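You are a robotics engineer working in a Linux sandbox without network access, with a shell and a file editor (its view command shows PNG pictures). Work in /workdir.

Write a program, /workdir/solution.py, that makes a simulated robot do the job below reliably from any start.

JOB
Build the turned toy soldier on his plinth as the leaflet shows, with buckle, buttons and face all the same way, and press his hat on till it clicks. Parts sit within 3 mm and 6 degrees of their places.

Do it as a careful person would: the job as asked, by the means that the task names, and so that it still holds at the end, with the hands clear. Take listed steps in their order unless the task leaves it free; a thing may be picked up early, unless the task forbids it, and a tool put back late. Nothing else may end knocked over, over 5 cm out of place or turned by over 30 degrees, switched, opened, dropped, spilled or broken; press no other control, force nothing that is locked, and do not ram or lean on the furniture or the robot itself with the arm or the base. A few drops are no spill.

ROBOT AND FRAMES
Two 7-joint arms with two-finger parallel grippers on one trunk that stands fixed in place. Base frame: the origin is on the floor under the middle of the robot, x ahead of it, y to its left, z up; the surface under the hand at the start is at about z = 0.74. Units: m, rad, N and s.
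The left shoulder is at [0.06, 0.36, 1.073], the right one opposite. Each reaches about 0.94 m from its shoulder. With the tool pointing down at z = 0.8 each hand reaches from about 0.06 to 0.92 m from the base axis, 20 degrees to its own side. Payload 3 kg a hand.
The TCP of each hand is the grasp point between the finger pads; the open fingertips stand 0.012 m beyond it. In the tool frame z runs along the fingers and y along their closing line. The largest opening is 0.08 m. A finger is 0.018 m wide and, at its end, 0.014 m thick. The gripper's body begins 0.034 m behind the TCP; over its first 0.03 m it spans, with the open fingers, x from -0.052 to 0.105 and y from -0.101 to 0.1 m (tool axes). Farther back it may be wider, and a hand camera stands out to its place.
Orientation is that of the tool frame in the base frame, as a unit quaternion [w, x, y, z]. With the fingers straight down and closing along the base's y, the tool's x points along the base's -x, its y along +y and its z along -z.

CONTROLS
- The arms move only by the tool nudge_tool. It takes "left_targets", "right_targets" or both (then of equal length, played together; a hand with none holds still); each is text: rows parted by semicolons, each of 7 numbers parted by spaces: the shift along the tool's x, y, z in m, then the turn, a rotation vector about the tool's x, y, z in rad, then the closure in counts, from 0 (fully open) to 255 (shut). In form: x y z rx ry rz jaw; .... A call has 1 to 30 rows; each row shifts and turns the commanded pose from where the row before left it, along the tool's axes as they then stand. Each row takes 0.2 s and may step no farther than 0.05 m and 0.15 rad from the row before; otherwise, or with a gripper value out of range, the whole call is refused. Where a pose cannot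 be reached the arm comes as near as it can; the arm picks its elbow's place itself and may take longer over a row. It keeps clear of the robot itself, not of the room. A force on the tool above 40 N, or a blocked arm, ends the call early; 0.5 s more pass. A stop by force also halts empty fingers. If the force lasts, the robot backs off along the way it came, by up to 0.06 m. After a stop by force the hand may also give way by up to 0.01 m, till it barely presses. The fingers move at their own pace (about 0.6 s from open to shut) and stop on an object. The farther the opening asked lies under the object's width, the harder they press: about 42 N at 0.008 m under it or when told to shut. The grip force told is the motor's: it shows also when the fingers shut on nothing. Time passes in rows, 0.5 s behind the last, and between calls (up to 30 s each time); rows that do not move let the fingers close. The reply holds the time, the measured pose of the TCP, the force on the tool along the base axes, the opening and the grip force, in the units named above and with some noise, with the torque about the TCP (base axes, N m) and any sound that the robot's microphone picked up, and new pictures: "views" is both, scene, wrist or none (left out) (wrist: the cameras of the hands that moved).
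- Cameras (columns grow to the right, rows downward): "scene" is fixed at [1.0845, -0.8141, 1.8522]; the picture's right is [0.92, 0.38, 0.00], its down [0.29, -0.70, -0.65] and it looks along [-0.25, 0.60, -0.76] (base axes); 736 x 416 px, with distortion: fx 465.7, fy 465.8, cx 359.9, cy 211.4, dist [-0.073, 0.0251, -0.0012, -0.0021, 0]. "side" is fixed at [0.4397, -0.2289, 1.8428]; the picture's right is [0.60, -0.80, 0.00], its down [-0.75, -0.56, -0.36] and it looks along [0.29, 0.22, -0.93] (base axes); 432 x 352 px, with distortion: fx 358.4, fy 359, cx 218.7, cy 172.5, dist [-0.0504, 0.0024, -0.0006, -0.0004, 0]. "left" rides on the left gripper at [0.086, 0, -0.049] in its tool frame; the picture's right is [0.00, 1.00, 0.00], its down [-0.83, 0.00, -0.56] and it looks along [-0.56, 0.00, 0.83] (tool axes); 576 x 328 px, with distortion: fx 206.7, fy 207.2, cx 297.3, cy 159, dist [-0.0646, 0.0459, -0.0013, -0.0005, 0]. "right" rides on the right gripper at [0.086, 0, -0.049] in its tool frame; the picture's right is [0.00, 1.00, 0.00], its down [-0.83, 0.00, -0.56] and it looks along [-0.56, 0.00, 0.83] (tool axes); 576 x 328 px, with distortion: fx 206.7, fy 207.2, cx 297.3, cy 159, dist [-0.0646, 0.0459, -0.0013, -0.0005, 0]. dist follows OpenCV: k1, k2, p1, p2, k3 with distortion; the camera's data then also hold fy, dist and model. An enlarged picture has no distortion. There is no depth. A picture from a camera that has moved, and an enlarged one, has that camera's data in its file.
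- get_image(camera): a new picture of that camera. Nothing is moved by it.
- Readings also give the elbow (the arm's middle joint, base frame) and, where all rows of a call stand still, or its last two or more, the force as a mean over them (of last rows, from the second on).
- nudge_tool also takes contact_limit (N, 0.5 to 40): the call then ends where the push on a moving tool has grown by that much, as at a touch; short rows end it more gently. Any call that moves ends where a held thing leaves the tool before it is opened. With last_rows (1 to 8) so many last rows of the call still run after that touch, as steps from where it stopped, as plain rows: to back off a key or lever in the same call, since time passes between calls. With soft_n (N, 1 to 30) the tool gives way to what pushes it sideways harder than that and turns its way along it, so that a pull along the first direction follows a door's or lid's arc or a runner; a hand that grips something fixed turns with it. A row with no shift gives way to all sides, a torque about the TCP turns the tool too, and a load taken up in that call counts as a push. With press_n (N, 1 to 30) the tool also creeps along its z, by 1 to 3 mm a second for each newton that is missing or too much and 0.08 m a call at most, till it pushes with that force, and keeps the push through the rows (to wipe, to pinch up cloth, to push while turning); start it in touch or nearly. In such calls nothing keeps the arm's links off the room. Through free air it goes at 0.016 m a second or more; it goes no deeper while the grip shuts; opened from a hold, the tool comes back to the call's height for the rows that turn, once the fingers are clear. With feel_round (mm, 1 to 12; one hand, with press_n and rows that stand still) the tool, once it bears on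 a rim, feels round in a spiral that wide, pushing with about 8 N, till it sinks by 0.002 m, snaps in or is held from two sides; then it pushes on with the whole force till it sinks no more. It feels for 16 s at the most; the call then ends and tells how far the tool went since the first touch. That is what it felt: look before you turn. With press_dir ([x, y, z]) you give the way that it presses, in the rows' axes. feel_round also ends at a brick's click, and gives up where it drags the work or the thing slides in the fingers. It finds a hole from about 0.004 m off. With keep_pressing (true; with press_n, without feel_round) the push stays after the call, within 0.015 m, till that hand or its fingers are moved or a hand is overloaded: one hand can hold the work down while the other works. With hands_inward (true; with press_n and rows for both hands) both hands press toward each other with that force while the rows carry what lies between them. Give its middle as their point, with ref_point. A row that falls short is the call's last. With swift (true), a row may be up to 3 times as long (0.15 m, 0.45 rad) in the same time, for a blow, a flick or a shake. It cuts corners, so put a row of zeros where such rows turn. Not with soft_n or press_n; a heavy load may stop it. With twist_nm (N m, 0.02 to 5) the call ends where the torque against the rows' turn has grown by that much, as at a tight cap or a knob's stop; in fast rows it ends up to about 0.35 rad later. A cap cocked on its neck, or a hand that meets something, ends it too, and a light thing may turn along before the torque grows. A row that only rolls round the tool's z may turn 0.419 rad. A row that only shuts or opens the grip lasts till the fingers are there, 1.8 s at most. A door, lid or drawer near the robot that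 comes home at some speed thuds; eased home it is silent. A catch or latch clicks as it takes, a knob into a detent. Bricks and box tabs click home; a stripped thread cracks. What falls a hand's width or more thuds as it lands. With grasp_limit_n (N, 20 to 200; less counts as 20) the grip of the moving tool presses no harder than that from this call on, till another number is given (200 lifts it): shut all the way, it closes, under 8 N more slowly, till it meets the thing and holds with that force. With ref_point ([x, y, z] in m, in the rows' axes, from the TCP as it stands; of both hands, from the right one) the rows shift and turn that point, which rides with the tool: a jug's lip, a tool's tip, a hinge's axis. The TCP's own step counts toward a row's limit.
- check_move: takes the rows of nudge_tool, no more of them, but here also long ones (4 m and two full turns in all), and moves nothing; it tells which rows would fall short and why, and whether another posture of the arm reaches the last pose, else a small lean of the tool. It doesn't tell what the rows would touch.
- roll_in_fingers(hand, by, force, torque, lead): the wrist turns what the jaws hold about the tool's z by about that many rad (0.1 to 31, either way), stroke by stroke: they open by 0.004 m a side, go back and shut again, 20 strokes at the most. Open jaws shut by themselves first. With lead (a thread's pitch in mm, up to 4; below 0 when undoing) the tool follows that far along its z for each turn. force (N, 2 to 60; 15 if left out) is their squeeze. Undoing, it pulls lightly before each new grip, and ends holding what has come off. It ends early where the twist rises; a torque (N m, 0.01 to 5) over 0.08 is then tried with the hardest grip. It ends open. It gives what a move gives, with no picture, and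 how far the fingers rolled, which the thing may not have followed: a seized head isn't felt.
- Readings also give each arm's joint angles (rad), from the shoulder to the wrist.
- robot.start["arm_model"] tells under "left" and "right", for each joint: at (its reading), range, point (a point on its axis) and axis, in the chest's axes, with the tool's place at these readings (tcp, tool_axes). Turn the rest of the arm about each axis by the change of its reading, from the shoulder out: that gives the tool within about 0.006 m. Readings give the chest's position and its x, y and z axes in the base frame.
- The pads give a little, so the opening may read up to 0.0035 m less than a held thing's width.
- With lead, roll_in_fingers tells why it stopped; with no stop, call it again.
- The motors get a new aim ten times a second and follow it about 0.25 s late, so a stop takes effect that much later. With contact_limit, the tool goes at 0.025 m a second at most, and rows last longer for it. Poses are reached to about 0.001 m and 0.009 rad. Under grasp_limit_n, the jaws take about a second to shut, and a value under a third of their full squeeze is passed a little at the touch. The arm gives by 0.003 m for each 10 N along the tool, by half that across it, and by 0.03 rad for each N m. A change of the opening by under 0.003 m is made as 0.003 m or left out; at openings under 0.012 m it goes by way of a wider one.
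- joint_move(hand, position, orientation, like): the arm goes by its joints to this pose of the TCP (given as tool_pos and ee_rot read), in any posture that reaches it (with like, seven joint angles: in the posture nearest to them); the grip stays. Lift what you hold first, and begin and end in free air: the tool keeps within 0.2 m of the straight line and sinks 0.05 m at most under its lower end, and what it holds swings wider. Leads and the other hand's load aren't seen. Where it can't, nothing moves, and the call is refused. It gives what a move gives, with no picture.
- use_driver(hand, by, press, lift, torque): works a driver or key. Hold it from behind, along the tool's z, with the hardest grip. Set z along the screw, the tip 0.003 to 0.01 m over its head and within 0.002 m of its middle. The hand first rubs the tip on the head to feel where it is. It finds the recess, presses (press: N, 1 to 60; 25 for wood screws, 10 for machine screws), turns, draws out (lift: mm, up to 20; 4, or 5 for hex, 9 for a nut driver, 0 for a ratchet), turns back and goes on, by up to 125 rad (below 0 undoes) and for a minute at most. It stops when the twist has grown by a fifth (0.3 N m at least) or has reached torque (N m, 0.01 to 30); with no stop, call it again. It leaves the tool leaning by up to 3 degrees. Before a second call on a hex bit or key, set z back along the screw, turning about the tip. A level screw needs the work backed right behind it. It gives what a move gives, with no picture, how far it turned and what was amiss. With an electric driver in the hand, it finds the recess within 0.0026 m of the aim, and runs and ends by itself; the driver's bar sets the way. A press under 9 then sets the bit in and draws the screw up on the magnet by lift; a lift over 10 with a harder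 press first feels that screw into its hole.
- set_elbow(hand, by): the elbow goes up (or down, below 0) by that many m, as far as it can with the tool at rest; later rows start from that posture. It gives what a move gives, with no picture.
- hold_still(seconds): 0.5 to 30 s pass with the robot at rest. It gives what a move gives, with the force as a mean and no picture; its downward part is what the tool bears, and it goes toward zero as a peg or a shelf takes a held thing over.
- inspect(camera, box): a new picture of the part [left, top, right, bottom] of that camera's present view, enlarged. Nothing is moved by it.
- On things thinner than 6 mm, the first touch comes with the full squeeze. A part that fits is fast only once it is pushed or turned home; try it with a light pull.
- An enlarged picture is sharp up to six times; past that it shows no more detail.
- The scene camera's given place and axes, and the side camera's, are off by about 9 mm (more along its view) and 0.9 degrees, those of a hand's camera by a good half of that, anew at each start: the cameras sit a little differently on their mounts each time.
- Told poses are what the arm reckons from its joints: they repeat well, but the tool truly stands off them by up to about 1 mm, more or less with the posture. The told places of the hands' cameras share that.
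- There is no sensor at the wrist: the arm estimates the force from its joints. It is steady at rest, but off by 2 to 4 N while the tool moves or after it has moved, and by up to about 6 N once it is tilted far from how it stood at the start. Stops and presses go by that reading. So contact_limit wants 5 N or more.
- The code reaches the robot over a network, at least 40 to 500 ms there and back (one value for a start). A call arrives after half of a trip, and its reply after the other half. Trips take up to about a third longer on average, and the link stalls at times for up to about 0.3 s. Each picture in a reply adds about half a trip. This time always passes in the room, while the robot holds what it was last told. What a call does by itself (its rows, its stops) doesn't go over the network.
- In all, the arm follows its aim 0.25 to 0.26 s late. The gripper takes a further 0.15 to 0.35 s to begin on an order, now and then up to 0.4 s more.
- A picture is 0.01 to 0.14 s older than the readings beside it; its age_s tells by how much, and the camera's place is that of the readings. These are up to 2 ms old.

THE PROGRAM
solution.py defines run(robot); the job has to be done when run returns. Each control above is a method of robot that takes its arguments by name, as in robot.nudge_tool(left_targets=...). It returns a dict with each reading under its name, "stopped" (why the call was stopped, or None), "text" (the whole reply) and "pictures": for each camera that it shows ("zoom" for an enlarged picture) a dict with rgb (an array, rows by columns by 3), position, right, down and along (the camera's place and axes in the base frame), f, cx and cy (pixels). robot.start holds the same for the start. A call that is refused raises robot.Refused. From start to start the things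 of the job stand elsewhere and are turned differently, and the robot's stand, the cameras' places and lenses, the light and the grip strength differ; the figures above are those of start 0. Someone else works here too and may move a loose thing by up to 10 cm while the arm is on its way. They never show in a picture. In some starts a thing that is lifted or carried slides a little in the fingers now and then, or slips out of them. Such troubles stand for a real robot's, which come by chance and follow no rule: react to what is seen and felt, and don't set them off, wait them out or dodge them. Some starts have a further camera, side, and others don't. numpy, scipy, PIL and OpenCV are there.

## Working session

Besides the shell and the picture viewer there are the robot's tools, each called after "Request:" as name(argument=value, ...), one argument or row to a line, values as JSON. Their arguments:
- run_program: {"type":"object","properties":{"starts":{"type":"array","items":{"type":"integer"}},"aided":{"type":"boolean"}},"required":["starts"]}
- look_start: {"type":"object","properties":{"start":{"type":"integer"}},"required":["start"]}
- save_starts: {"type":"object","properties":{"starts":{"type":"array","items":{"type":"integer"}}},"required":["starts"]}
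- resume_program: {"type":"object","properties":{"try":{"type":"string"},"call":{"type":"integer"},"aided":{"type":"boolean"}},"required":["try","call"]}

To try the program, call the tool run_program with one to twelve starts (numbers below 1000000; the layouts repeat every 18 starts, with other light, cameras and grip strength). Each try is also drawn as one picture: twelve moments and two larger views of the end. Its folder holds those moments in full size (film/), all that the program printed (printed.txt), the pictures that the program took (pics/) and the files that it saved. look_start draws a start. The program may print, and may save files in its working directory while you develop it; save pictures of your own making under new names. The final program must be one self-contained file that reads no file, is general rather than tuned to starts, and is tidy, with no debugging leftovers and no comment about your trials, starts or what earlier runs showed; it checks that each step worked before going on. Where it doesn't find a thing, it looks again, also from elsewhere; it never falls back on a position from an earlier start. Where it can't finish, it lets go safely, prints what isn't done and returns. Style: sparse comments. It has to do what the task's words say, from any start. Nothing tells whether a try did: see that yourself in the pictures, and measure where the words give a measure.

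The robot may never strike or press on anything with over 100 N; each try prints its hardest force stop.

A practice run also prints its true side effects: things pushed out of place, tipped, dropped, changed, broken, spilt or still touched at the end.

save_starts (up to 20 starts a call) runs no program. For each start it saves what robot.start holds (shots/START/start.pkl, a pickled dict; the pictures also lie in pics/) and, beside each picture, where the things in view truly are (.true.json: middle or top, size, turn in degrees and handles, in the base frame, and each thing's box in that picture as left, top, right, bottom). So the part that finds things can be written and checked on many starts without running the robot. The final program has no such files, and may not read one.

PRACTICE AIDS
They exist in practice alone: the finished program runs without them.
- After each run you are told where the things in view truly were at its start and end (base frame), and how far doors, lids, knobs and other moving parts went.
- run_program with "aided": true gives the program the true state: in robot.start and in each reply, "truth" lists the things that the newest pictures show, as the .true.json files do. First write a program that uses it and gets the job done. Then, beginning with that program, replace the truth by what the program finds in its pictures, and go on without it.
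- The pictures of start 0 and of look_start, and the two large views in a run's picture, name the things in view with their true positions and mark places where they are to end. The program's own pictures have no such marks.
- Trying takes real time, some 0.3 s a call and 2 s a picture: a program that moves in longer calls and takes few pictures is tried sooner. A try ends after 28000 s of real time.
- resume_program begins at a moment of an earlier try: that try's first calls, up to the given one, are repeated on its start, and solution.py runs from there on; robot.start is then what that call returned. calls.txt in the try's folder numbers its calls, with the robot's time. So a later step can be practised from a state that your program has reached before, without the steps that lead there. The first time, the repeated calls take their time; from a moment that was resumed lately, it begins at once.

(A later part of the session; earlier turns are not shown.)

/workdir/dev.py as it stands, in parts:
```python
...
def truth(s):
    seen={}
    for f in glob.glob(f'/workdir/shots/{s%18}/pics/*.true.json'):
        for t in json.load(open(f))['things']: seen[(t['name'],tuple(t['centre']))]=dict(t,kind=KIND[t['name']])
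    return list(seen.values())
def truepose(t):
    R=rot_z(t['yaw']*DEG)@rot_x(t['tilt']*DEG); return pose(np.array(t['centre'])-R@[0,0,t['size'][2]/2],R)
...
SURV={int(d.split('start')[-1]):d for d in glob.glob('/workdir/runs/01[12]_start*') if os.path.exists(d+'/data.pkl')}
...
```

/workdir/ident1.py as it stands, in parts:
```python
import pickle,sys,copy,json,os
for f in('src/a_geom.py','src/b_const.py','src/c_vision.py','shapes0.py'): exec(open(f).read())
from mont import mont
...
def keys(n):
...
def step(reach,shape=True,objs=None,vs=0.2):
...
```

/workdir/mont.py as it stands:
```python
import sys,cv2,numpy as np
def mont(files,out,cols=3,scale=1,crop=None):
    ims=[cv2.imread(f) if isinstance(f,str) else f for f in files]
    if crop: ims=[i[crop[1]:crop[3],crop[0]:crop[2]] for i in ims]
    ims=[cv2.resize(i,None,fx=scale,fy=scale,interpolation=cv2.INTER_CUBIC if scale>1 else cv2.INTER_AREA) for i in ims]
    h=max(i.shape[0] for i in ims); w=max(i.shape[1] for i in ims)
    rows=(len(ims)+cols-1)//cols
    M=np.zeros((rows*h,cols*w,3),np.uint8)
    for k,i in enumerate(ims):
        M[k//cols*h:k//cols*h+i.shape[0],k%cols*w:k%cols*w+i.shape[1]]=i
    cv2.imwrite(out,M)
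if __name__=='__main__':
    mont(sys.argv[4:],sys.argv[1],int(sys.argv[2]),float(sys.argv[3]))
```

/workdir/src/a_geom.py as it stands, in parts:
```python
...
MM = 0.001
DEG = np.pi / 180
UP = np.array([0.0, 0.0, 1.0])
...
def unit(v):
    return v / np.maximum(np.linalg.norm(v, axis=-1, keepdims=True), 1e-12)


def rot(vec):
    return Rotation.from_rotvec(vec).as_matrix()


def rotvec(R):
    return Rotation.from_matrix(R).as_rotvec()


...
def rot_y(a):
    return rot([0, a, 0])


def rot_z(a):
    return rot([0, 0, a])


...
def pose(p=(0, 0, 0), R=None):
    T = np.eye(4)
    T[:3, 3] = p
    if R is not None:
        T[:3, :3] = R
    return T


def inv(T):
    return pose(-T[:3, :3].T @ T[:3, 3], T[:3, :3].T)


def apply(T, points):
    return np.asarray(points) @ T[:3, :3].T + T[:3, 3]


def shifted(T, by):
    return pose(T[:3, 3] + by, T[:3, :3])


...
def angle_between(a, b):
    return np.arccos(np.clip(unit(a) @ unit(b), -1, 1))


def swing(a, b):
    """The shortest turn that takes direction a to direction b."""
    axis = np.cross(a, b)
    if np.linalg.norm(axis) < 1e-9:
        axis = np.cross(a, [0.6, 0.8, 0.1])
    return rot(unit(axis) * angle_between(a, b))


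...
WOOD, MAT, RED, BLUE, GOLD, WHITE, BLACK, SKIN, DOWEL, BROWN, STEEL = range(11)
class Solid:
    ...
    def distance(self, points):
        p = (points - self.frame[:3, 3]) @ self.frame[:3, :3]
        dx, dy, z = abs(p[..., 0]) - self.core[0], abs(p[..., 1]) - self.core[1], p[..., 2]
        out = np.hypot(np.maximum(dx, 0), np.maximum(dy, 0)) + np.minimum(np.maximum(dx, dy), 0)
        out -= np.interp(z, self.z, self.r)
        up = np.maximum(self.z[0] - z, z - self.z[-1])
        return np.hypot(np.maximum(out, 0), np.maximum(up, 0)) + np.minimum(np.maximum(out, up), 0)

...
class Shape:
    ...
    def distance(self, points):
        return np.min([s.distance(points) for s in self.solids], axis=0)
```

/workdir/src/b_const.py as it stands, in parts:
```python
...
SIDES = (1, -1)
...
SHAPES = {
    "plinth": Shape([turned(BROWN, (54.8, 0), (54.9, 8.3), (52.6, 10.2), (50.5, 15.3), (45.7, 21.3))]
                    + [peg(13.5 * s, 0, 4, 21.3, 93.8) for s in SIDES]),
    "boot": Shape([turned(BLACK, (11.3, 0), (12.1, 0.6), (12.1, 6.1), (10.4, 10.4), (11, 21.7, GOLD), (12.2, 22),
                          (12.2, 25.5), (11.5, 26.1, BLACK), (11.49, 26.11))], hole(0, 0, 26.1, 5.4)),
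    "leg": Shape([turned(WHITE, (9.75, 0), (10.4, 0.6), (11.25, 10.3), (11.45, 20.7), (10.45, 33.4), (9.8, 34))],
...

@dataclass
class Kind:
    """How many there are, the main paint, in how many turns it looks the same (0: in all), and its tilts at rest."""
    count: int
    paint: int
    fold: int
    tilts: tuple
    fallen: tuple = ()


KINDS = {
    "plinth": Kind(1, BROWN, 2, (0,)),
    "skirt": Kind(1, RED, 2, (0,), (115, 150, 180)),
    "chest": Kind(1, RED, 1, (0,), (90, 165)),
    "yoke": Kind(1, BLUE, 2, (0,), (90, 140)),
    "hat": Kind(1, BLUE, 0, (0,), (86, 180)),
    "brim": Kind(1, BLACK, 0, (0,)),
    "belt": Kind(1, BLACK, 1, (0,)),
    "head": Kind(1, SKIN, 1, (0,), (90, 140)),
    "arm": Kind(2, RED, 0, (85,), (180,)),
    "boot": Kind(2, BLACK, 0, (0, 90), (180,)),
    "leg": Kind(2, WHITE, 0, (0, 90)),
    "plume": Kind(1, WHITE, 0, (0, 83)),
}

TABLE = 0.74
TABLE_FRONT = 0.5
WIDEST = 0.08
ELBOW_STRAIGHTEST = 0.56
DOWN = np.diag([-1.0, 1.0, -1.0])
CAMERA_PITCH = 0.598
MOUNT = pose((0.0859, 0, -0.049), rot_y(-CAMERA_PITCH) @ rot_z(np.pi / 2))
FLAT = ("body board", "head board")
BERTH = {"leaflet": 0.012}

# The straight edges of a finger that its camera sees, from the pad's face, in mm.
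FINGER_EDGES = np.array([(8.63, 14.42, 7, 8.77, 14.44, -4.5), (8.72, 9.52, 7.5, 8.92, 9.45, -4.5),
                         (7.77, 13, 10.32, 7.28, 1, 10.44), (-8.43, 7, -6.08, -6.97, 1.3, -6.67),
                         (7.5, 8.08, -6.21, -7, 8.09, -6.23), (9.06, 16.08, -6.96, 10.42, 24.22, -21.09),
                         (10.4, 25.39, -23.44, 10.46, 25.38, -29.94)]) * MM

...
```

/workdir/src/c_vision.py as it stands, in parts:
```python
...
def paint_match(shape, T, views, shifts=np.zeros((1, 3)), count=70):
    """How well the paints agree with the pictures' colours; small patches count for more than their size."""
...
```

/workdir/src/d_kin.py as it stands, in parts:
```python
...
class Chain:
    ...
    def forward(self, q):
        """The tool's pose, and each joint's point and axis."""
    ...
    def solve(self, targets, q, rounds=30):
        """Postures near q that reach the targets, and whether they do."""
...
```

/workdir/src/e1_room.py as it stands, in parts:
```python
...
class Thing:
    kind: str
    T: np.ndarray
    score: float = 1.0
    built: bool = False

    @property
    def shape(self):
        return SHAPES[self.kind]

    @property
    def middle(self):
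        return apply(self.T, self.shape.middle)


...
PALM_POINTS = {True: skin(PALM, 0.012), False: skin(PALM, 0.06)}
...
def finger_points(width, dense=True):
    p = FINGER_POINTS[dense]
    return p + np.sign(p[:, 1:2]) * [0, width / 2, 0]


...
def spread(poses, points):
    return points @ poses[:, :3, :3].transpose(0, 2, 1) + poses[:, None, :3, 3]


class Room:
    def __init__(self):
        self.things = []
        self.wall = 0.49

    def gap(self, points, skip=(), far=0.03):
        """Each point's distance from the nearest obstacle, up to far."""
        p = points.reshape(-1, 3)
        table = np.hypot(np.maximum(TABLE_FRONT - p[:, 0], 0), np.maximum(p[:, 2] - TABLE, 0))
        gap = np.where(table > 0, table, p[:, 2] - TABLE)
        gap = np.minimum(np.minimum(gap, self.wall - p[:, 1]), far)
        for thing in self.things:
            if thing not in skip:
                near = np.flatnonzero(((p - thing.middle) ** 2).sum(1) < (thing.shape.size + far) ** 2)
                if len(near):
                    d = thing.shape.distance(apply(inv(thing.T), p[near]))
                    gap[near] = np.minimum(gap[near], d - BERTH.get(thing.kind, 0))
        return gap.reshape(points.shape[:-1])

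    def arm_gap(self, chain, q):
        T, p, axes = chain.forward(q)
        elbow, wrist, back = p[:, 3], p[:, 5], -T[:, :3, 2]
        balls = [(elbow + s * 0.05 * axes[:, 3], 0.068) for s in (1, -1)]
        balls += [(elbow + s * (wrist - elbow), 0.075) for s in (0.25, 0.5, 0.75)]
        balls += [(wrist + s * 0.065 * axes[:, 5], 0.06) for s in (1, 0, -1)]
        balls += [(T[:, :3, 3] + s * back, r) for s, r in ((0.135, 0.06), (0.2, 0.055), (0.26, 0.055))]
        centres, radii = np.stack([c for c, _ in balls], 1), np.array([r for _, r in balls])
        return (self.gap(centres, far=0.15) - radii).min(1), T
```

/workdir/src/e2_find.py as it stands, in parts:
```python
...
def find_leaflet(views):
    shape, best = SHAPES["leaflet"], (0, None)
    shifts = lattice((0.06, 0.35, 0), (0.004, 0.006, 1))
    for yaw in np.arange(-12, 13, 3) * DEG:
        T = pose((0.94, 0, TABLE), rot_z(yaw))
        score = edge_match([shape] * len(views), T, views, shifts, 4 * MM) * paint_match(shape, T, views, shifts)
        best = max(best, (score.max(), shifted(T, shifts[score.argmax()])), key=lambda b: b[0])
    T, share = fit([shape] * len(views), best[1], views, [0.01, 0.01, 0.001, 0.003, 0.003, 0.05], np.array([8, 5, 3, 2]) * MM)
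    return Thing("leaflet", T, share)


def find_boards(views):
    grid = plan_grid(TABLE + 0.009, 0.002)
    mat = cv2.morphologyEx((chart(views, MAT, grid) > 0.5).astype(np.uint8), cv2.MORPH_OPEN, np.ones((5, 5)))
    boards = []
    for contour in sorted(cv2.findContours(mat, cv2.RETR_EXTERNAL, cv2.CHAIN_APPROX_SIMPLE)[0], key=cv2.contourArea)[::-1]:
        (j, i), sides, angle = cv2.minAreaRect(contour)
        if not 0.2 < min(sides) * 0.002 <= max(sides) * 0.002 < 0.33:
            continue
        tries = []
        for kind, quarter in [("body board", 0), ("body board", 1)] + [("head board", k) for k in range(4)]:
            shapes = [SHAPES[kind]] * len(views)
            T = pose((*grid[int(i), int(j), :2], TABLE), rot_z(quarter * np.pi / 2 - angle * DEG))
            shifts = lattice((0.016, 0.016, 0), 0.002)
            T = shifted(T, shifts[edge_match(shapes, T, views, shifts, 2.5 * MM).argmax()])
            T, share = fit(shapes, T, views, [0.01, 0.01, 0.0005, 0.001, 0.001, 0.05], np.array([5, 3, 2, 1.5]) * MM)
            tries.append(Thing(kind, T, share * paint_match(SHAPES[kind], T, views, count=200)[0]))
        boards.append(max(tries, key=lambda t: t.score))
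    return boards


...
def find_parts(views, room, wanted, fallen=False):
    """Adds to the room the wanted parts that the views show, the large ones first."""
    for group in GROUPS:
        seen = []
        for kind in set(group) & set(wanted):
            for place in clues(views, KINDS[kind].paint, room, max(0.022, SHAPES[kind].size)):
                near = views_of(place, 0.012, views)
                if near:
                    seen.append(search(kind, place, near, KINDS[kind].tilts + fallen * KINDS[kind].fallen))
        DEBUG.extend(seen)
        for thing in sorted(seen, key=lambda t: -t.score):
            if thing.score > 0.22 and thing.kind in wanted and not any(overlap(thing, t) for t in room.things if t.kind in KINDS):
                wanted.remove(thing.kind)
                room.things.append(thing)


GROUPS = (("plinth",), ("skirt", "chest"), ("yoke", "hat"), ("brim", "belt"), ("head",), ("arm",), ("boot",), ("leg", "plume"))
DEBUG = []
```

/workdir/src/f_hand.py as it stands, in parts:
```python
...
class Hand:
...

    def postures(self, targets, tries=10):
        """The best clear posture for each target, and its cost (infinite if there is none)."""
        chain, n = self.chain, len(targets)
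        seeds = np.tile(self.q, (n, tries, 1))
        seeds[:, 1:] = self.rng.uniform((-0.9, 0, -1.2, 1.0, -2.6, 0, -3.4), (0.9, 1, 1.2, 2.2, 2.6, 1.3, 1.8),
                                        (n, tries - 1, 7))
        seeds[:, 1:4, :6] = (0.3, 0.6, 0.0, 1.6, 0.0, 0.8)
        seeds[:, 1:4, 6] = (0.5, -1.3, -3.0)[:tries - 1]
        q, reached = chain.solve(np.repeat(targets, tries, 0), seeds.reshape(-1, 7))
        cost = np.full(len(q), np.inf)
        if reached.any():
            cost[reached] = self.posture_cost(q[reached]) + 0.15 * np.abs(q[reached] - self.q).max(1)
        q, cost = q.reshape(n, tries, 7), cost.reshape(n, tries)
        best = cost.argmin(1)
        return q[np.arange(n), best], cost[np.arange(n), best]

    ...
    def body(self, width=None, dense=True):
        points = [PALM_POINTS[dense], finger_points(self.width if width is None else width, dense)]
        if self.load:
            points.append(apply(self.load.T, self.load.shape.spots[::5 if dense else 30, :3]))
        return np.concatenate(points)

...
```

```bash
cd /workdir; python3 - <<'E'
from dev import *
print([ [t['yaw'] for t in truth(s) if t['kind']=='plinth'][0] for s in range(18)])
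for s in (19,20):
  L=pickle.load(open(SURV[s]+'/data.pkl','rb'))
  for l in L[::2]:
    print(l['h'],l['tag'],(l['tool'][:3,3]-l['told'][:3,3])*1e3,(inv(l['told'])@l['tool'])[:3,3]*1e3,rotvec((inv(l['told'])@l['tool'])[:3,:3])*1e3)
L=pickle.load(open('runs/010_start15/data.pkl','rb'))
print(type(L),len(L),L[0].keys() if isinstance(L,list) else L.keys())
st=pickle.load(open('shots/1/start.pkl','rb')); print(st['arm_model']['left']['range'], st.keys())
E
cat runs/012_start19/calls.txt | cut -c1-150 | head -30
```

```text
[148.0, -84.0, -90.0, -50.0, 162.0, 158.0, 126.0, -156.0, 161.0, -28.0, -30.0, -53.0, 178.0, 180.0, -109.0, 142.0, 171.0, 101.0]
left finger [-0.39 -0.74 -0.47] [ 0.09 -0.74  0.6 ] [-0.67 -0.86  1.03]
left finger [-0.39 -0.73 -0.47] [ 0.09 -0.73  0.6 ] [-0.64 -0.86  0.99]
left tile [-0.54 -0.52 -0.54] [ 0.46 -0.52  0.6 ] [-0.98 -0.44 -0.53]
left tile [-0.67 -0.71 -0.54] [ 0.59 -0.71  0.62] [-0.03  0.4   0.09]
left tile [-0.66 -0.71 -0.54] [ 0.59 -0.71  0.62] [0.09 0.31 0.03]
left wide [-0.66 -0.7  -0.54] [ 0.59 -0.7   0.62] [ 0.15  0.31 -0.1 ]
right finger [ 0.53 -1.   -0.06] [-0.48 -1.   -0.23] [-0.39  0.87  1.2 ]
right tile [ 0.38 -0.08  0.46] [-0.32 -0.08 -0.5 ] [-0.86 -1.09  0.22]
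right wide [ 0.62 -0.35  0.3 ] [-0.57 -0.35 -0.38] [-1.69 -1.63  0.39]
right tile [ 0.57 -0.67  0.04] [-0.56 -0.67 -0.11] [-0.5  -0.82  0.06]
right tile [ 0.57 -0.67  0.04] [-0.56 -0.67 -0.11] [-0.62 -0.82  0.07]
left finger [ 0.08  0.94 -0.7 ] [-0.43  0.94  0.55] [-0.53  1.3  -0.86]
left finger [ 0.18  0.84 -0.7 ] [-0.52  0.84  0.5 ] [-0.53  1.3  -0.86]
left tile [ 0.34  0.87 -0.13] [-0.36  0.87  0.08] [ 2.75 -0.76  1.62]
left tile [-0.34  1.33 -0.34] [0.29 1.33 0.37] [-3.4   1.56 -0.96]
left tile [-0.42  0.56 -0.21] [0.39 0.56 0.26] [-4.35  1.25 -0.78]
left wide [-0.42  0.48 -0.32] [0.38 0.48 0.37] [-4.53  1.33 -0.85]
right finger [-1.13  0.55 -0.09] [0.92 0.55 0.67] [ 0.33  1.57 -0.74]
right tile [-1.3   0.52 -0.02] [1.29 0.52 0.19] [-2.52 -1.31 -0.83]
right wide [-1.39  0.47 -0.21] [1.35 0.47 0.38] [-3.36 -1.54 -0.94]
right tile [-0.29  1.14  0.19] [ 0.31  1.14 -0.15] [ 4.31  0.46 -1.09]
right tile [-0.28  1.26  0.11] [ 0.29  1.26 -0.07] [ 4.58  0.23 -0.31]
<class 'list'> 102 dict_keys(['h', 'rgb', 'f', 'c', 'tool', 'told', 'w', 'tag', 't', 'q'])
[[-2.86234, 2.86234], [-1.72788, 1.72788], [-2.86234, 2.86234], [0.10472, 3.03687], [-2.86234, 2.86234], [-0.57596, 3.12414], [-3.64774, 2.07694]] dict_keys(['stopped', 'text', 'clock', 'left_tool_pos', 'left_ee_rot', 'left_wrist_force', 'left_wrist_torque', 'left_width', 'left_finger_force', 'left_joint angles', 'left_elbow', 'right_tool_pos', 'right_ee_rot', 'right_wrist_force', 'right_wrist_torque', 'right_width', 'right_finger_force', 'right_joint angles', 'right_elbow', 'chest position', 'chest axes', 'pictures', 'arm_model'])
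1 2.0 s joint_move
2 3.9 s joint_move
3 6.5 s joint_move
4 8.3 s nudge_tool
5 8.4 s inspect
6 10.0 s nudge_tool
7 10.0 s inspect
8 10.1 s inspect
9 12.0 s joint_move
10 12.0 s inspect
11 12.1 s inspect
12 12.2 s inspect
13 14.5 s joint_move
14 14.5 s inspect
15 14.6 s inspect
16 14.7 s inspect
17 14.8 s inspect
18 14.9 s inspect
19 16.8 s joint_move
20 19.0 s joint_move
21 21.6 s joint_move
22 22.9 s nudge_tool
23 23.0 s inspect
24 24.6 s nudge_tool
25 24.6 s inspect
26 24.7 s inspect
27 25.8 s joint_move
28 25.8 s inspect
29 25.9 s inspect
30 26.0 s inspect
```

```bash
cd /workdir; python3 - <<'E'
p='src/b_const.py'; s=open(p).read()
a=s.index('@dataclass\nclass Kind'); b=s.index('TABLE = 0.74')
s=s[:a]+'''@dataclass
class Kind:
    paint: int
    fold: int  # in how many turns about its axis it looks the same; 0 for all
    band: tuple  # from and to which height the fingers may take it, and its width there, in mm
    tilts: tuple = (0,)  # at rest, in degrees
    fallen: tuple = ()


KINDS = {
    "plinth": Kind(BROWN, 2, ()),
    "boot": Kind(BLACK, 0, (19, 25.5, 24.4), (0, 90), (180,)),
    "leg": Kind(WHITE, 0, (13, 27, 22.9), (0, 90)),
    "skirt": Kind(RED, 2, (0.3, 7.8, 56), fallen=(115, 150, 180)),
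    "belt": Kind(BLACK, 1, (0.7, 8.2, 48.9)),
    "chest": Kind(RED, 1, (22, 37, 52.2), fallen=(90, 165)),
    "yoke": Kind(BLUE, 2, (0.5, 8.5, 28), fallen=(90, 140)),
    "arm": Kind(RED, 0, (59.7, 68.1, 20.9), (85,), (180,)),
    "head": Kind(SKIN, 1, (11, 28, 39.2), fallen=(90, 140)),
    "brim": Kind(BLACK, 0, (0.8, 3.9, 51.8)),
    "hat": Kind(BLUE, 0, (26, 32.6, 42.4), fallen=(86, 180)),
    "plume": Kind(WHITE, 0, (20.6, 28, 15.8), (0, 83)),
}
LOOKALIKES = (("plinth",), ("skirt", "chest"), ("yoke", "hat"), ("brim", "belt"), ("head",), ("arm",), ("boot",),
              ("leg", "plume"))


@dataclass
class Step:
    """A part, the part whose pegs or hole guide it, its seat on that part, and the way in to the seat (mm)."""
    kind: str
    guide: str
    seat: tuple
    depth: float


STEPS = ([Step("boot", "plinth", (13.5 * s, 0, 21.3), 72.5) for s in SIDES]
         + [Step("leg", "plinth", (13.5 * s, 0, 47.4), 46.4) for s in SIDES]
         + [Step("skirt", "plinth", (0, 0, 81.4), 12.4), Step("belt", "skirt", (0, 0, 17.7), 21),
            Step("chest", "skirt", (0, 0, 26.7), 12), Step("yoke", "chest", (0, 0, 41.6), 8.6)]
         + [Step("arm", "yoke", (36.5 * s, 0, -50.7), 59.7) for s in SIDES]
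         + [Step("head", "yoke", (0, 0, 9), 14), Step("brim", "head", (0, 0, 33.4), 16),
            Step("hat", "head", (0, 0, 38.3), 11.1), Step("plume", "hat", (0, 0, 22), 11.4)])

'''+s[b:]
s=s.replace('BERTH = {"leaflet": 0.012}\n','PLAY = 0.007\n')
open(p,'w').write(s)

p='src/e2_find.py'; s=open(p).read()
s=s.replace('for group in GROUPS:','for group in LOOKALIKES:')
s=s[:s.index('GROUPS = (')]+'DEBUG = []\n'
s=s.replace('return Thing("leaflet", T, share)','return Thing("leaflet", T, share, berth=0.012)').replace('tries.append(Thing(kind, T, share * paint_match(SHAPES[kind], T, views, count=200)[0]))','tries.append(Thing(kind, T, share * paint_match(SHAPES[kind], T, views, count=200)[0], berth=0.0))')
open(p,'w').write(s)

p='src/e1_room.py'; s=open(p).read()
s=s.replace('''    built: bool = False
''','''    built: bool = False
    berth: float = 0.004
''')
s=s.replace('d - BERTH.get(thing.kind, 0)','d - thing.berth')
s=s.replace('''        self.wall = 0.49
''','''        self.top, self.wall = None, 0.49
        self.idle = np.zeros((0, 4))
''')
a=s.index('    def arm_gap')
s=s[:a]+'''    def arm_gap(self, chain, q):
        """How far the arm's links stay from the room and from the idle arm, and the tool's poses."""
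        balls, T = arm_balls(chain, q)
        gap = (self.gap(balls[:, :-3, :3], far=0.15) - balls[:, :-3, 3]).min(1)
        apart = np.linalg.norm(balls[:, :, None, :3] - self.idle[:, :3], axis=-1) - balls[:, :, None, 3] - self.idle[:, 3]
        return np.minimum(gap, apart.min((1, 2), initial=1.0)), T


def arm_balls(chain, q):
    """Balls (middle, radius) that fill the arm from the elbow on; the last three fill the hand."""
    T, p, axes = chain.forward(q)
    elbow, wrist = p[:, 3], p[:, 5]
    balls = [(elbow + s * 0.05 * axes[:, 3], 0.068) for s in SIDES]
    balls += [(elbow + s * (wrist - elbow), 0.075) for s in (0.25, 0.5, 0.75)]
    balls += [(wrist + s * 0.065 * axes[:, 5], 0.06) for s in (1, 0, -1)]
    balls += [(T[:, :3] @ (x, y, -z, 1), r) for x, y, z, r in (
        (0, 0, 0.135, 0.06), (0, 0, 0.2, 0.055), (0, 0, 0.26, 0.055), (0, 0.06, 0.05, 0.075), (0, -0.06, 0.05, 0.075),
        (0.06, 0, 0.05, 0.075))]
    return np.stack([np.c_[middle, np.full(len(q), r)] for middle, r in balls], 1), T
'''
open(p,'w').write(s)
E
cat > src/g_plan.py <<'E'
# ---------------------------------------------------------------- choosing a grip

@lru_cache(None)
def grips(kind):
    """Tool poses in the part's frame, by turn and by place on the pads, and how poor a hold each is."""
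    low, high, _ = KINDS[kind].band
    fold = KINDS[kind].fold
    sides = [0] if not fold else [a for a in range(0, 360, 15) if fold == 2 or abs(a % 180 - 90) <= 30]
    sides = [0, 180] if kind == "yoke" else sides
    pitches = range(-130, 131, 10)
    middles = np.array([(x, 0, z) for x in (-5, 0, 5) for z in (-2, 1, 4, 6, 8, 10, 13)], float)
    line = np.linspace(low - high, high - low, 21)[:, None] / 2
    poses, costs = [], []
    for side, pitch in itertools.product(sides, pitches):
        R = rot_z(side * DEG) @ rot_y(pitch * DEG) @ DOWN
        p = middles[:, None] + line * R[2]
        held = ((abs(p[..., 0]) < 7.3) & (p[..., 2] > -5) & (p[..., 2] < 10.4)).mean(1) * (high - low)
        poses.append([pose(((low + high) / 2 * UP - R @ m) * MM, R) for m in middles])
        cost = 1.2 * (1 - held / (high - low)) + 0.02 * np.hypot(middles[:, 0], middles[:, 2] - 3) + 0.15 * (pitch * DEG) ** 2
        costs.append(np.where(held >= min(4.2, 0.9 * (high - low)), cost, np.inf))
    return np.array(poses), np.array(costs)


def spins(kind, T):
    """All poses that the part's symmetry makes the same as T."""
    return [T @ pose(R=rot_z(a)) for a in np.linspace(0, 2 * np.pi, KINDS[kind].fold or 24, endpoint=False)]


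def backed(T, by):
    return T @ pose((0, 0, -by))


class Site:
    """The cost of each grip on a part in any of several poses, worked out closely only on demand."""

    def __init__(self, hand, kind, poses, extra, rise, skip):
        self.hand, self.poses, self.rise, self.skip = hand, np.array(poses), rise, skip
        self.opening = KINDS[kind].band[2] * MM + PLAY
        G, hold = grips(kind)
        self.tools = self.poses @ G[:, :, None]
        self.cost = np.where(np.isfinite(hold)[..., None], extra, np.inf) + np.zeros(len(poses))
        self.cost[self.tools[..., 2, 2] > 0.2] = np.inf
        live = np.isfinite(self.cost)
        gap = hand.room.gap(spread(self.tools[live], hand.body(self.opening, dense=False)), skip, far=0.004).min(1)
        self.cost[live] += np.where(gap > 0.001, 0, np.inf)
        turn, which = np.nonzero(np.isfinite(self.cost).any(1))
        if len(turn):
            tools = self.tools[turn, self.cost[turn, :, which].argmin(1), which]
            self.cost[turn, :, which] += hand.postures(tools, 5, travel=0.03)[1][:, None]
        self.checked = np.isinf(self.cost)

    def check(self, index):
        tool, room = self.tools[index], self.hand.room
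        way = [tool] + [shifted(tool, s * self.rise * UP) for s in (0.15, 0.4, 0.7, 1)] + [backed(tool, d) for d in (0.012, 0.03, 0.05)]
        way = np.array(way)
        gap = min(room.gap(spread(way, finger_points(self.opening)), self.skip, far=0.01).min(),
                  room.gap(spread(way, PALM_POINTS[True]), far=0.014).min() - 0.004)
        self.cost[index] += 0.6 * (1 - gap / 0.01) ** 2 if gap > 0.0012 else np.inf
        self.checked[index] = True

    def reachable(self, index):
        """Whether one posture leads through all the straight moves of this grip."""
        tool = self.tools[index]
        q, cost = self.hand.postures(tool[None], 16, travel=0.03)
        ends = np.array([backed(tool, 0.05), shifted(tool, self.rise * UP)])
        return q[0] if np.isfinite(cost[0]) and self.hand.chain.solve(ends, np.repeat(q, 2, 0))[1].all() else None


@dataclass
class Plan:
    cost: float
    start: np.ndarray
    grip: np.ndarray
    end: np.ndarray
    postures: list


def plan_move(hand, thing, ends, extra, rise):
    """The best grip that both takes the thing and leaves it in one of the end poses, or None."""
    hold = grips(thing.kind)[1]
    starts = spins(thing.kind, thing.T)
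    sites = [Site(hand, thing.kind, starts, 0.0, 0.03, [thing]), Site(hand, thing.kind, ends, extra, rise, [thing])]
    for _ in range(600):
        total = hold + sites[0].cost.min(2) + sites[1].cost.min(2)
        if np.isinf(total.min()):
            break
        g = np.unravel_index(total.argmin(), total.shape)
        picks = [(*g, site.cost[g].argmin()) for site in sites]
        unchecked = [(site, index) for site, index in zip(sites, picks) if not site.checked[index]]
        if unchecked:
            Site.check(*unchecked[0])
            continue
        postures = [site.reachable(index) for site, index in zip(sites, picks)]
        if all(q is not None for q in postures):
            return Plan(total[g], starts[picks[0][2]], grips(thing.kind)[0][g], ends[picks[1][2]], postures)
        for site, index, q in zip(sites, picks, postures):
            if q is None:
                site.cost[index[0], :, index[2]] = np.inf
    return None


def plan_step(hand, thing, step, seat):
    drops = (0.001, 0.006, 0.012) if step.depth > 40 else (0.001,)
    ends = [shifted(T, drop * UP) for drop in drops for T in spins(step.kind, seat)]
    extra = np.array([40 * (T[2, 3] - seat[2, 3]) for T in ends])
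    return plan_move(hand, thing, ends, extra, step.depth * MM + 0.015)
E
python3 - <<'E'
p='/workdir/src/f_hand.py'; s=open(p).read()
s=s.replace("def postures(self, targets, tries=10):","def postures(self, targets, tries=10, travel=0.15):").replace("+ 0.15 * np.abs(q[reached] - self.q).max(1)","+ travel * np.abs(q[reached] - self.q).max(1)")
open(p,'w').write(s)
E
cat > pt.py <<'E'
from dev import *
class R0: pass
LAY={s%18:s for s in SURV}
def world(lay):
    rb=R0(); rb.start=pickle.load(open(f'shots/{lay}/start.pkl','rb'))
    room=Room(); tr=truth(lay)
    F=pickle.load(open(f'v/F{LAY[lay]}.pkl','rb'))
    room.wall=WALL[lay]-.01
    for k,T,sc in F:
        th=Thing(k,T,sc,berth=.012 if k=='leaflet' else 0 if k in FLAT else .001)
        if k in KINDS:
            t=min([t for t in tr if t['kind']==k],key=lambda t:np.linalg.norm(th.middle-t['centre']))
            if t['tilt']==0: th.T=truepose(t)
            else:
                R=T[:3,:3]
                if t['tilt']<45:
                    b=min([b for b in F if b[0] in FLAT],key=lambda b:np.linalg.norm(b[1][:3,3]-T[:3,3]))
                    l=apply(inv(b[1]),t['centre']); d=np.zeros(3); i=abs(l[:2]).argmax(); d[i]=np.sign(l[i]); d=b[1][:3,:3]@d
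                    R=rot(np.cross(UP,d)*t['tilt']*DEG)@rot_z(t['yaw']*DEG)
                else:
                    a=R[:,2].copy(); a[2]=0; a=unit(a)*np.sin(t['tilt']*DEG)+UP*np.cos(t['tilt']*DEG); R=swing(R[:,2],a)@R
                th.T=pose(np.array(t['centre'])-R@[0,0,t['size'][2]/2],R)
        room.things.append(th)
    return rb,room
WALL={19%18:.64,0:.69,4:.74,10:.54,24%18:.59,25%18:.64,26%18:.69,2:.64,3:.64,5:.64,11:.59,12:.74,13:.64,14:.64}
if __name__=='__main__':
  for lay in map(int,sys.argv[1:]):
    rb,room=world(lay); H={h:Hand(rb,h,room) for h in('left','right')}
    pl=[t for t in room.things if t.kind=='plinth'][0]; pl.built=True; pl.berth=0
    if pl.T[0,1]<0: pl.T=pl.T@pose(R=rot_z(np.pi))
    out=[]; t0=time.time()
    for st in STEPS:
        g=[t for t in room.things if t.kind==st.guide][0]; seat=g.T@pose(np.array(st.seat)*MM)
        th=[t for t in room.things if t.kind==st.kind and not t.built][0]
        h=H['left' if th.middle[1]>0 else 'right']
        p=plan_step(h,th,st,seat)
        if p is None: out.append(f'{st.kind} NONE at {th.middle} ax {th.T[:3,2]}')
        else:
            pit=np.arctan2(p.grip[0,2],-p.grip[2,2]) if not KINDS[st.kind].fold else angle_between(p.grip[:3,2],-UP)
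            out.append(f'{st.kind} {p.cost:.1f}/{pit/DEG:.0f}°/{(p.end[2,3]-seat[2,3])*1e3:.0f}')
        th.T=seat; th.built=True; th.berth=0
    print(lay,f'{time.time()-t0:.0f}s',' | '.join(out),flush=True)
E
export OMP_NUM_THREADS=1 OPENBLAS_NUM_THREADS=1; (python3 pt.py 0 1 2 3 4 5 6 > v/o1.txt 2>&1 &  python3 pt.py 7 8 10 11 12 13 14 > v/o2.txt 2>&1; wait); cat v/o1.txt v/o2.txt
```

```text
0 43s boot NONE at [0.62 0.28 0.76] ax [0. 0. 1.] | boot 0.7/-40°/1 | leg 1.9/-70°/1 | leg 0.2/20°/1 | skirt 1.2/0°/1 | belt 1.3/0°/1 | chest 0.3/30°/1 | yoke NONE at [0.73 0.46 0.75] ax [0. 0. 1.] | arm 1.2/-80°/12 | arm NONE at [ 0.89 -0.37  0.75] ax [0.56 0.82 0.09] | head 0.5/40°/1 | brim 0.3/0°/1 | hat 0.1/0°/1 | plume 0.2/0°/1
1 40s boot 0.6/-50°/1 | boot 0.6/-50°/1 | leg 1.3/-70°/1 | leg 0.2/-30°/1 | skirt 1.2/0°/1 | belt NONE at [0.83 0.4  0.74] ax [0. 0. 1.] | chest 0.7/40°/1 | yoke 1.6/10°/1 | arm NONE at [ 0.92 -0.29  0.75] ax [-0.68  0.73  0.09] | arm NONE at [ 0.94 -0.43  0.75] ax [0.04 1.   0.09] | head 0.7/30°/1 | brim NONE at [ 0.67 -0.39  0.76] ax [0. 0. 1.] | hat 0.1/10°/1 | plume 0.2/0°/1
2 38s boot 0.5/-50°/1 | boot 0.5/-50°/1 | leg 0.2/0°/1 | leg 0.2/-30°/1 | skirt 1.2/0°/1 | belt 1.3/0°/1 | chest 0.2/30°/1 | yoke 1.6/10°/1 | arm NONE at [ 0.93 -0.31  0.75] ax [-0.83  0.55  0.09] | arm NONE at [ 0.86 -0.18  0.76] ax [-0.37  0.93  0.  ] | head 0.7/30°/1 | brim NONE at [ 0.67 -0.39  0.76] ax [0. 0. 1.] | hat 0.1/10°/1 | plume 0.2/0°/1
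3 43s boot NONE at [0.59 0.39 0.75] ax [-0.99  0.14 -0.  ] | boot 0.6/-50°/1 | leg 1.6/-70°/1 | leg 0.2/20°/1 | skirt 1.2/0°/1 | belt 1.3/0°/1 | chest 0.2/20°/1 | yoke 1.6/10°/1 | arm NONE at [ 0.9  -0.19  0.75] ax [ 0.36 -0.93  0.09] | arm NONE at [ 0.87 -0.29  0.76] ax [ 0.1  -0.99  0.09] | head 0.9/20°/1 | brim NONE at [ 0.67 -0.39  0.76] ax [0. 0. 1.] | hat 0.1/0°/1 | plume 0.2/0°/1
4 40s boot NONE at [0.7  0.25 0.76] ax [0. 0. 1.] | boot 0.7/-40°/1 | leg 1.8/-70°/6 | leg 0.2/0°/1 | skirt 0.7/30°/1 | belt 1.3/0°/1 | chest 0.2/20°/1 | yoke 1.2/0°/1 | arm NONE at [ 0.87 -0.16  0.76] ax [0.13 0.99 0.09] | arm NONE at [ 0.85 -0.06  0.75] ax [ 0.32  0.94 -0.12] | head 0.7/30°/1 | brim NONE at [ 0.67 -0.29  0.76] ax [0. 0. 1.] | hat 0.1/10°/1 | plume 1.2/-80°/1
5 44s boot NONE at [0.57 0.2  0.75] ax [0. 0. 1.] | boot 0.6/-40°/1 | leg 0.3/-10°/1 | leg 0.2/20°/1 | skirt 0.8/40°/1 | belt 1.3/0°/1 | chest 0.2/20°/1 | yoke 1.6/10°/1 | arm NONE at [ 0.89 -0.33  0.75] ax [-0.97 -0.17  0.17] | arm NONE at [ 0.9  -0.37  0.75] ax [-0.72  0.65  0.24] | head 0.5/40°/1 | brim NONE at [ 0.67 -0.39  0.76] ax [0. 0. 1.] | hat 0.1/0°/1 | plume 0.2/0°/1
6 44s boot NONE at [0.58 0.15 0.75] ax [-1.   -0.06 -0.  ] | boot 0.6/-40°/1 | leg 0.4/10°/6 | leg 0.2/30°/1 | skirt 1.3/0°/1 | belt NONE at [0.74 0.36 0.74] ax [0. 0. 1.] | chest 0.3/30°/1 | yoke NONE at [0.87 0.34 0.76] ax [-0.    0.17  0.98] | arm 1.4/80°/12 | arm 2.3/-90°/6 | head 0.7/30°/1 | brim NONE at [ 0.68 -0.44  0.76] ax [0. 0. 1.] | hat 0.1/10°/1 | plume 0.2/0°/1
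7 38s boot 1.2/-70°/1 | boot 0.6/-40°/1 | leg 0.2/0°/1 | leg 0.2/0°/1 | skirt 0.8/20°/1 | belt NONE at [0.68 0.4  0.75] ax [0.02 0.31 0.95] | chest 0.2/20°/1 | yoke 1.5/10°/1 | arm 1.3/-80°/6 | arm NONE at [ 0.91 -0.3   0.75] ax [0.54 0.84 0.09] | head 0.5/40°/1 | brim 0.2/0°/1 | hat 0.1/0°/1 | plume 0.2/0°/1
8 39s boot NONE at [0.78 0.46 0.75] ax [-0.04  1.    0.  ] | boot 0.7/-40°/1 | leg 1.6/50°/1 | leg 0.2/0°/1 | skirt 1.2/0°/1 | belt 1.3/0°/1 | chest 0.3/20°/1 | yoke 1.5/10°/1 | arm NONE at [ 0.89 -0.35  0.76] ax [-0.85 -0.52  0.1 ] | arm NONE at [ 0.88 -0.22  0.75] ax [ 0.97  0.23 -0.12] | head 0.6/40°/1 | brim 0.3/0°/1 | hat 0.1/0°/1 | plume 0.2/0°/1
10 44s boot NONE at [0.57 0.05 0.75] ax [0. 0. 1.] | boot 0.6/-40°/1 | leg 0.7/20°/6 | leg 0.3/-30°/1 | skirt NONE at [0.65 0.1  0.77] ax [0. 0. 1.] | belt NONE at [0.71 0.22 0.75] ax [0. 0. 1.] | chest 1.0/60°/1 | yoke NONE at [0.83 0.18 0.76] ax [0. 0. 1.] | arm NONE at [ 0.9  -0.5   0.75] ax [0.02 1.   0.09] | arm 1.4/-60°/12 | head 0.7/40°/1 | brim NONE at [ 0.67 -0.51  0.76] ax [0. 0. 1.] | hat 0.1/10°/1 | plume 0.2/0°/1
11 44s boot 2.7/-20°/12 | boot 0.6/-40°/1 | leg 1.7/-70°/1 | leg 0.2/30°/1 | skirt 1.2/0°/1 | belt 1.2/0°/1 | chest 0.2/20°/1 | yoke NONE at [0.86 0.23 0.76] ax [0. 0. 1.] | arm 1.2/-80°/12 | arm 1.5/-80°/12 | head 0.7/30°/1 | brim NONE at [ 0.67 -0.44  0.76] ax [0. 0. 1.] | hat 0.1/10°/1 | plume 0.2/0°/1
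12 38s boot 0.5/-50°/1 | boot 0.7/-40°/1 | leg 0.2/-30°/1 | leg 0.2/0°/1 | skirt 0.9/0°/1 | belt 1.3/0°/1 | chest 0.5/30°/1 | yoke 1.5/10°/1 | arm NONE at [ 0.92 -0.33  0.75] ax [-0.41 -0.91  0.09] | arm NONE at [ 0.89 -0.24  0.75] ax [ 0.57 -0.81 -0.1 ] | head 0.5/40°/1 | brim NONE at [ 0.67 -0.29  0.76] ax [0. 0. 1.] | hat 0.1/0°/1 | plume 0.2/0°/1
13 42s boot NONE at [0.65 0.13 0.76] ax [0. 0. 1.] | boot 0.6/-40°/1 | leg 1.6/-80°/6 | leg 0.2/20°/1 | skirt 1.2/0°/1 | belt 1.1/10°/1 | chest 0.3/10°/1 | yoke 1.5/10°/1 | arm NONE at [ 0.92 -0.27  0.75] ax [ 0.97 -0.24  0.09] | arm NONE at [ 0.87 -0.16  0.75] ax [ 0.99 -0.05  0.09] | head 0.5/40°/1 | brim 0.3/0°/1 | hat 0.1/10°/1 | plume 0.2/0°/1
14 39s boot 0.4/-50°/1 | boot 0.6/-40°/1 | leg 0.2/-30°/1 | leg 0.2/-30°/1 | skirt 0.7/30°/1 | belt 1.3/0°/1 | chest 0.2/20°/1 | yoke NONE at [0.86 0.29 0.76] ax [0. 0. 1.] | arm NONE at [ 0.84 -0.19  0.76] ax [ 0.98 -0.2   0.09] | arm NONE at [ 0.92 -0.42  0.75] ax [ 0.97 -0.25 -0.03] | head 0.6/40°/1 | brim 0.3/0°/1 | hat 0.1/0°/1 | plume 0.2/0°/1
```

```bash
cd /workdir; cat > pd.py <<'E'
from pt import *
lay=int(sys.argv[1]); kind=sys.argv[2]
rb,room=world(lay); H={h:Hand(rb,h,room) for h in('left','right')}
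pl=[t for t in room.things if t.kind=='plinth'][0]; pl.built=True; pl.berth=0
if pl.T[0,1]<0: pl.T=pl.T@pose(R=rot_z(np.pi))
for st in STEPS:
    g=[t for t in room.things if t.kind==st.guide][0]; seat=g.T@pose(np.array(st.seat)*MM)
    th=[t for t in room.things if t.kind==st.kind and not t.built][0]
    h=H['left' if th.middle[1]>0 else 'right']
    if st.kind==kind:
        print(th.T[:3,3]*1e3,th.T[:3,2],'ground gap',room.gap(apply(th.T,th.shape.spots[:,:3]),[th]).min()*1e3,[(t.kind,round(t.shape.distance(apply(inv(t.T)@th.T,th.shape.spots[:,:3])).min()*1e3)) for t in room.things if t is not th and t.shape.distance(apply(inv(t.T)@th.T,th.shape.spots[:,:3])).min()<.05])
        drops=(0.001,.006,.012) if st.depth>40 else (.001,)
        S=[Site(h,kind,spins(kind,th.T),0.,.03,[th]),Site(h,kind,[shifted(T,d*UP) for d in drops for T in spins(kind,seat)],0.,st.depth*MM+.015,[th])]
        for s in S:
            print('live by turn',np.isfinite(s.cost).sum((1,2)))
            for i in zip(*np.nonzero(np.isfinite(s.cost))):
                if np.isfinite(s.cost[i[0]]).sum()==0 or (s.checked[i[0]]&np.isfinite(s.cost[i[0]])).sum()<3: s.check(i)
            print('  dense',(s.checked&np.isfinite(s.cost)).sum((1,2)))
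    th.T=seat; th.built=True; th.berth=0
E
export OMP_NUM_THREADS=1; python3 pd.py 1 brim; python3 pd.py 1 belt;  python3 pd.py 0 yoke; python3 pd.py 13 arm
```

```text
[ 665.  -393.   756.5] [0. 0. 1.] ground gap 0.2027557954452225 [('head board', 0)]
live by turn [  0   0   0   0   0   0   0   0   0   0  83 129 168 216 168 144  93  85  45   4   0   0   0   0   0   0   0]
  dense [0 0 0 0 0 0 0 0 0 0 3 3 3 3 3 3 3 3 3 0 0 0 0 0 0 0 0]
live by turn [  0   0   0 121 172 180 165 195 195 210 210 240 330 360 360 240 225 210 210 195 165 180 190 165   0   0   0]
  dense [0 0 0 3 3 3 3 3 3 3 3 3 3 3 3 3 3 3 3 3 3 3 3 3 0 0 0]
[830.  404.  739.5] [0. 0. 1.] ground gap -0.49999999999994493 [('body board', 2)]
live by turn [0 0 0 0 0 0 0 0 0 0 0 0 0 0 0 0 0 0 0 0 0 0 0 0 0 0 0 0 0 0 0 0 0 0 0 0 0 0 0 0 0 0 0 0 0 0 0 0 0 0 0 0 0 0 0 0 0 0 0 0 0 0 0 0 0 0 0 0 0 0 0 0 0 0 0 0 0 0 0 0 0 0 0 0
 0 0 0 0 0 0 0 0 0 0 0 0 0 0 0 0 0 0 0 0 0 0 0 0 0 0 0 0 0 0 0 0 0 0 0 0 0 0 0 0 0 0 0 0 0 0 0 0 0 0 0 0 0 0 0 0 0 0 0 0 0 0 0 0 0 0 0 0 0 0 0 0 0 0 0 0 0 0 0 0 0 0 0 0
 0 0 0 0 0 0 0 0 0 0 0 0 0 0 0 0 0 0 0 0 0 0 0 0 0 0 0 0 0 0 0 0 0 0 0 0 0 0 0 0 0 0 0 0 0 0 0 0 0 0 0 0 0 0 0 0 0 0 0 0 0 0 0 0 0 0 0 0 0 0 0 0 0 0 0 0 0 0 0 0 0 0 0 0
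 0 0 0 0 0 0 0 0 0 0 0 0 0 0 0 0 0 0]
  dense [0 0 0 0 0 0 0 0 0 0 0 0 0 0 0 0 0 0 0 0 0 0 0 0 0 0 0 0 0 0 0 0 0 0 0 0 0 0 0 0 0 0 0 0 0 0 0 0 0 0 0 0 0 0 0 0 0 0 0 0 0 0 0 0 0 0 0 0 0 0 0 0 0 0 0 0 0 0 0 0 0 0 0 0
 0 0 0 0 0 0 0 0 0 0 0 0 0 0 0 0 0 0 0 0 0 0 0 0 0 0 0 0 0 0 0 0 0 0 0 0 0 0 0 0 0 0 0 0 0 0 0 0 0 0 0 0 0 0 0 0 0 0 0 0 0 0 0 0 0 0 0 0 0 0 0 0 0 0 0 0 0 0 0 0 0 0 0 0
 0 0 0 0 0 0 0 0 0 0 0 0 0 0 0 0 0 0 0 0 0 0 0 0 0 0 0 0 0 0 0 0 0 0 0 0 0 0 0 0 0 0 0 0 0 0 0 0 0 0 0 0 0 0 0 0 0 0 0 0 0 0 0 0 0 0 0 0 0 0 0 0 0 0 0 0 0 0 0 0 0 0 0 0
 0 0 0 0 0 0 0 0 0 0 0 0 0 0 0 0 0 0]
live by turn [ 0  0  0  0  0  0  0 12 11 12 13 16 16 16  0  0  0  0  0  0  0  0  0  0  0  0  0  0  0  0  0  0  0 13 12 11 12 13 16 16 16  0  0  0  0  0  0  0  0  0  0  0  0  0  0  0
  0  0  2 14 13 12 11 12 13 16 16 16  0  0  0  0  0  0  0  0  0  0  0  0  0  0  0  0  0  0 14 13 12 11 12 13 16 16 16 16  0  0  0  0  0  0  0  0  0  0  0  0  0  0  0  0
  0 14 13 12 11 12 13 16 16 16 16  0  0  0  0  0  0  0  0  0  0  0  0  0  0  0  0  0  0  0  0  0  0  0  0  0 16 16 16 13 12 11 12  0  0 16  0  0  0  0  0  0  0  0  0  0
  0  0  0  0  0  0  0 16 16 16 13 12 11 12 13  0 16 15  0  0  0  0  0  0  0  0  0  0  0  0  0  0  0  0 16 16 16 13 12 11 12 13 14 16 15  0  0  0  0  0  0  0  0  0  0  0
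  0  0  0  0  0 16 16 16 13 12 11 12 13 14 16 15  0  0  0  0  0  0  0  0  0  0  0  0  0  0  0 16 16 16 16 13 12 11 12 13 14 16 15  0  0  0]
  dense [0 0 0 0 0 0 0 3 3 3 3 3 3 3 0 0 0 0 0 0 0 0 0 0 0 0 0 0 0 0 0 0 0 3 3 3 3 3 3 3 3 0 0 0 0 0 0 0 0 0 0 0 0 0 0 0 0 0 0 3 3 3 3 3 3 3 3 3 0 0 0 0 0 0 0 0 0 0 0 0 0 0 0 0
 0 0 3 3 3 3 3 3 3 3 3 3 0 0 0 0 0 0 0 0 0 0 0 0 0 0 0 0 0 3 3 3 3 3 3 3 3 3 3 0 0 0 0 0 0 0 0 0 0 0 0 0 0 0 0 0 0 0 0 0 0 0 0 0 3 3 3 3 3 3 3 0 0 3 0 0 0 0 0 0 0 0 0 0
 0 0 0 0 0 0 0 3 3 3 3 3 3 3 3 0 3 3 0 0 0 0 0 0 0 0 0 0 0 0 0 0 0 0 3 3 3 3 3 3 3 3 3 3 3 0 0 0 0 0 0 0 0 0 0 0 0 0 0 0 0 3 3 3 3 3 3 3 3 3 3 3 0 0 0 0 0 0 0 0 0 0 0 0
 0 0 0 3 3 3 3 3 3 3 3 3 3 3 3 0 0 0]
[734.  460.  739.5] [0. 0. 1.] ground gap -0.49999999999994493 [('body board', 12)]
live by turn [0 0 0 0 0 0 0 0 0 0 0 0 0 0 0 0 0 0 0 0 0 0 0 0 0 0 0 0 0 0 0 0 0 0 0 0 0 0 0 0 0 0 0 0 0 0 0 0 0 0 0 0 0 0]
  dense [0 0 0 0 0 0 0 0 0 0 0 0 0 0 0 0 0 0 0 0 0 0 0 0 0 0 0 0 0 0 0 0 0 0 0 0 0 0 0 0 0 0 0 0 0 0 0 0 0 0 0 0 0 0]
live by turn [0 0 0 0 5 0 0 1 1 1 1 2 6 6 6 2 1 1 1 1 0 0 5 0 0 0 0 0 0 0 0 5 0 0 1 1 1 1 2 6 6 6 2 1 1 1 1 0 0 5 0 0 0 0]
  dense [0 0 0 0 3 0 0 0 0 1 1 2 3 3 3 2 1 1 0 0 0 0 3 0 0 0 0 0 0 0 0 3 0 0 0 0 1 1 2 3 3 3 2 1 1 0 0 0 0 3 0 0 0 0]
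[ 881.75 -261.08  745.82] [ 0.97 -0.24  0.09] ground gap 0.6549303410461338 [('leaflet', 46), ('head board', 2)]
live by turn [0 0 0 0 0 0 0 0 0 0 0 0 0 0 0 0 0 0 0 0 0 0 0 0 0 0 1]
  dense [0 0 0 0 0 0 0 0 0 0 0 0 0 0 0 0 0 0 0 0 0 0 0 0 0 0 0]
live by turn [  0   0   0  28  74  87 175 242 253 276 292 322 373 828 373 322 292 276 243 202 175  78  73  28   0   0   0]
  dense [0 0 0 3 3 3 3 3 3 3 3 3 3 3 3 3 3 3 3 3 3 3 3 3 0 0 0]
[ 830.69 -154.02  745.82] [ 0.99 -0.05  0.09] ground gap 0.6573762988761889 [('head board', 11)]
live by turn [0 0 3 0 0 0 0 0 0 0 0 0 0 0 0 0 0 0 0 0 0 0 0 0 1 1 0]
  dense [0 0 2 0 0 0 0 0 0 0 0 0 0 0 0 0 0 0 0 0 0 0 0 0 0 1 0]
live by turn [  0   0   0 220 325 219 232 277 305 351 465 561 732 864 732 661 465 351 305 291 215 241 379 360   0   0   0]
  dense [0 0 0 3 3 3 3 3 3 3 3 3 3 3 3 3 3 3 3 3 3 3 3 3 0 0 0]
```

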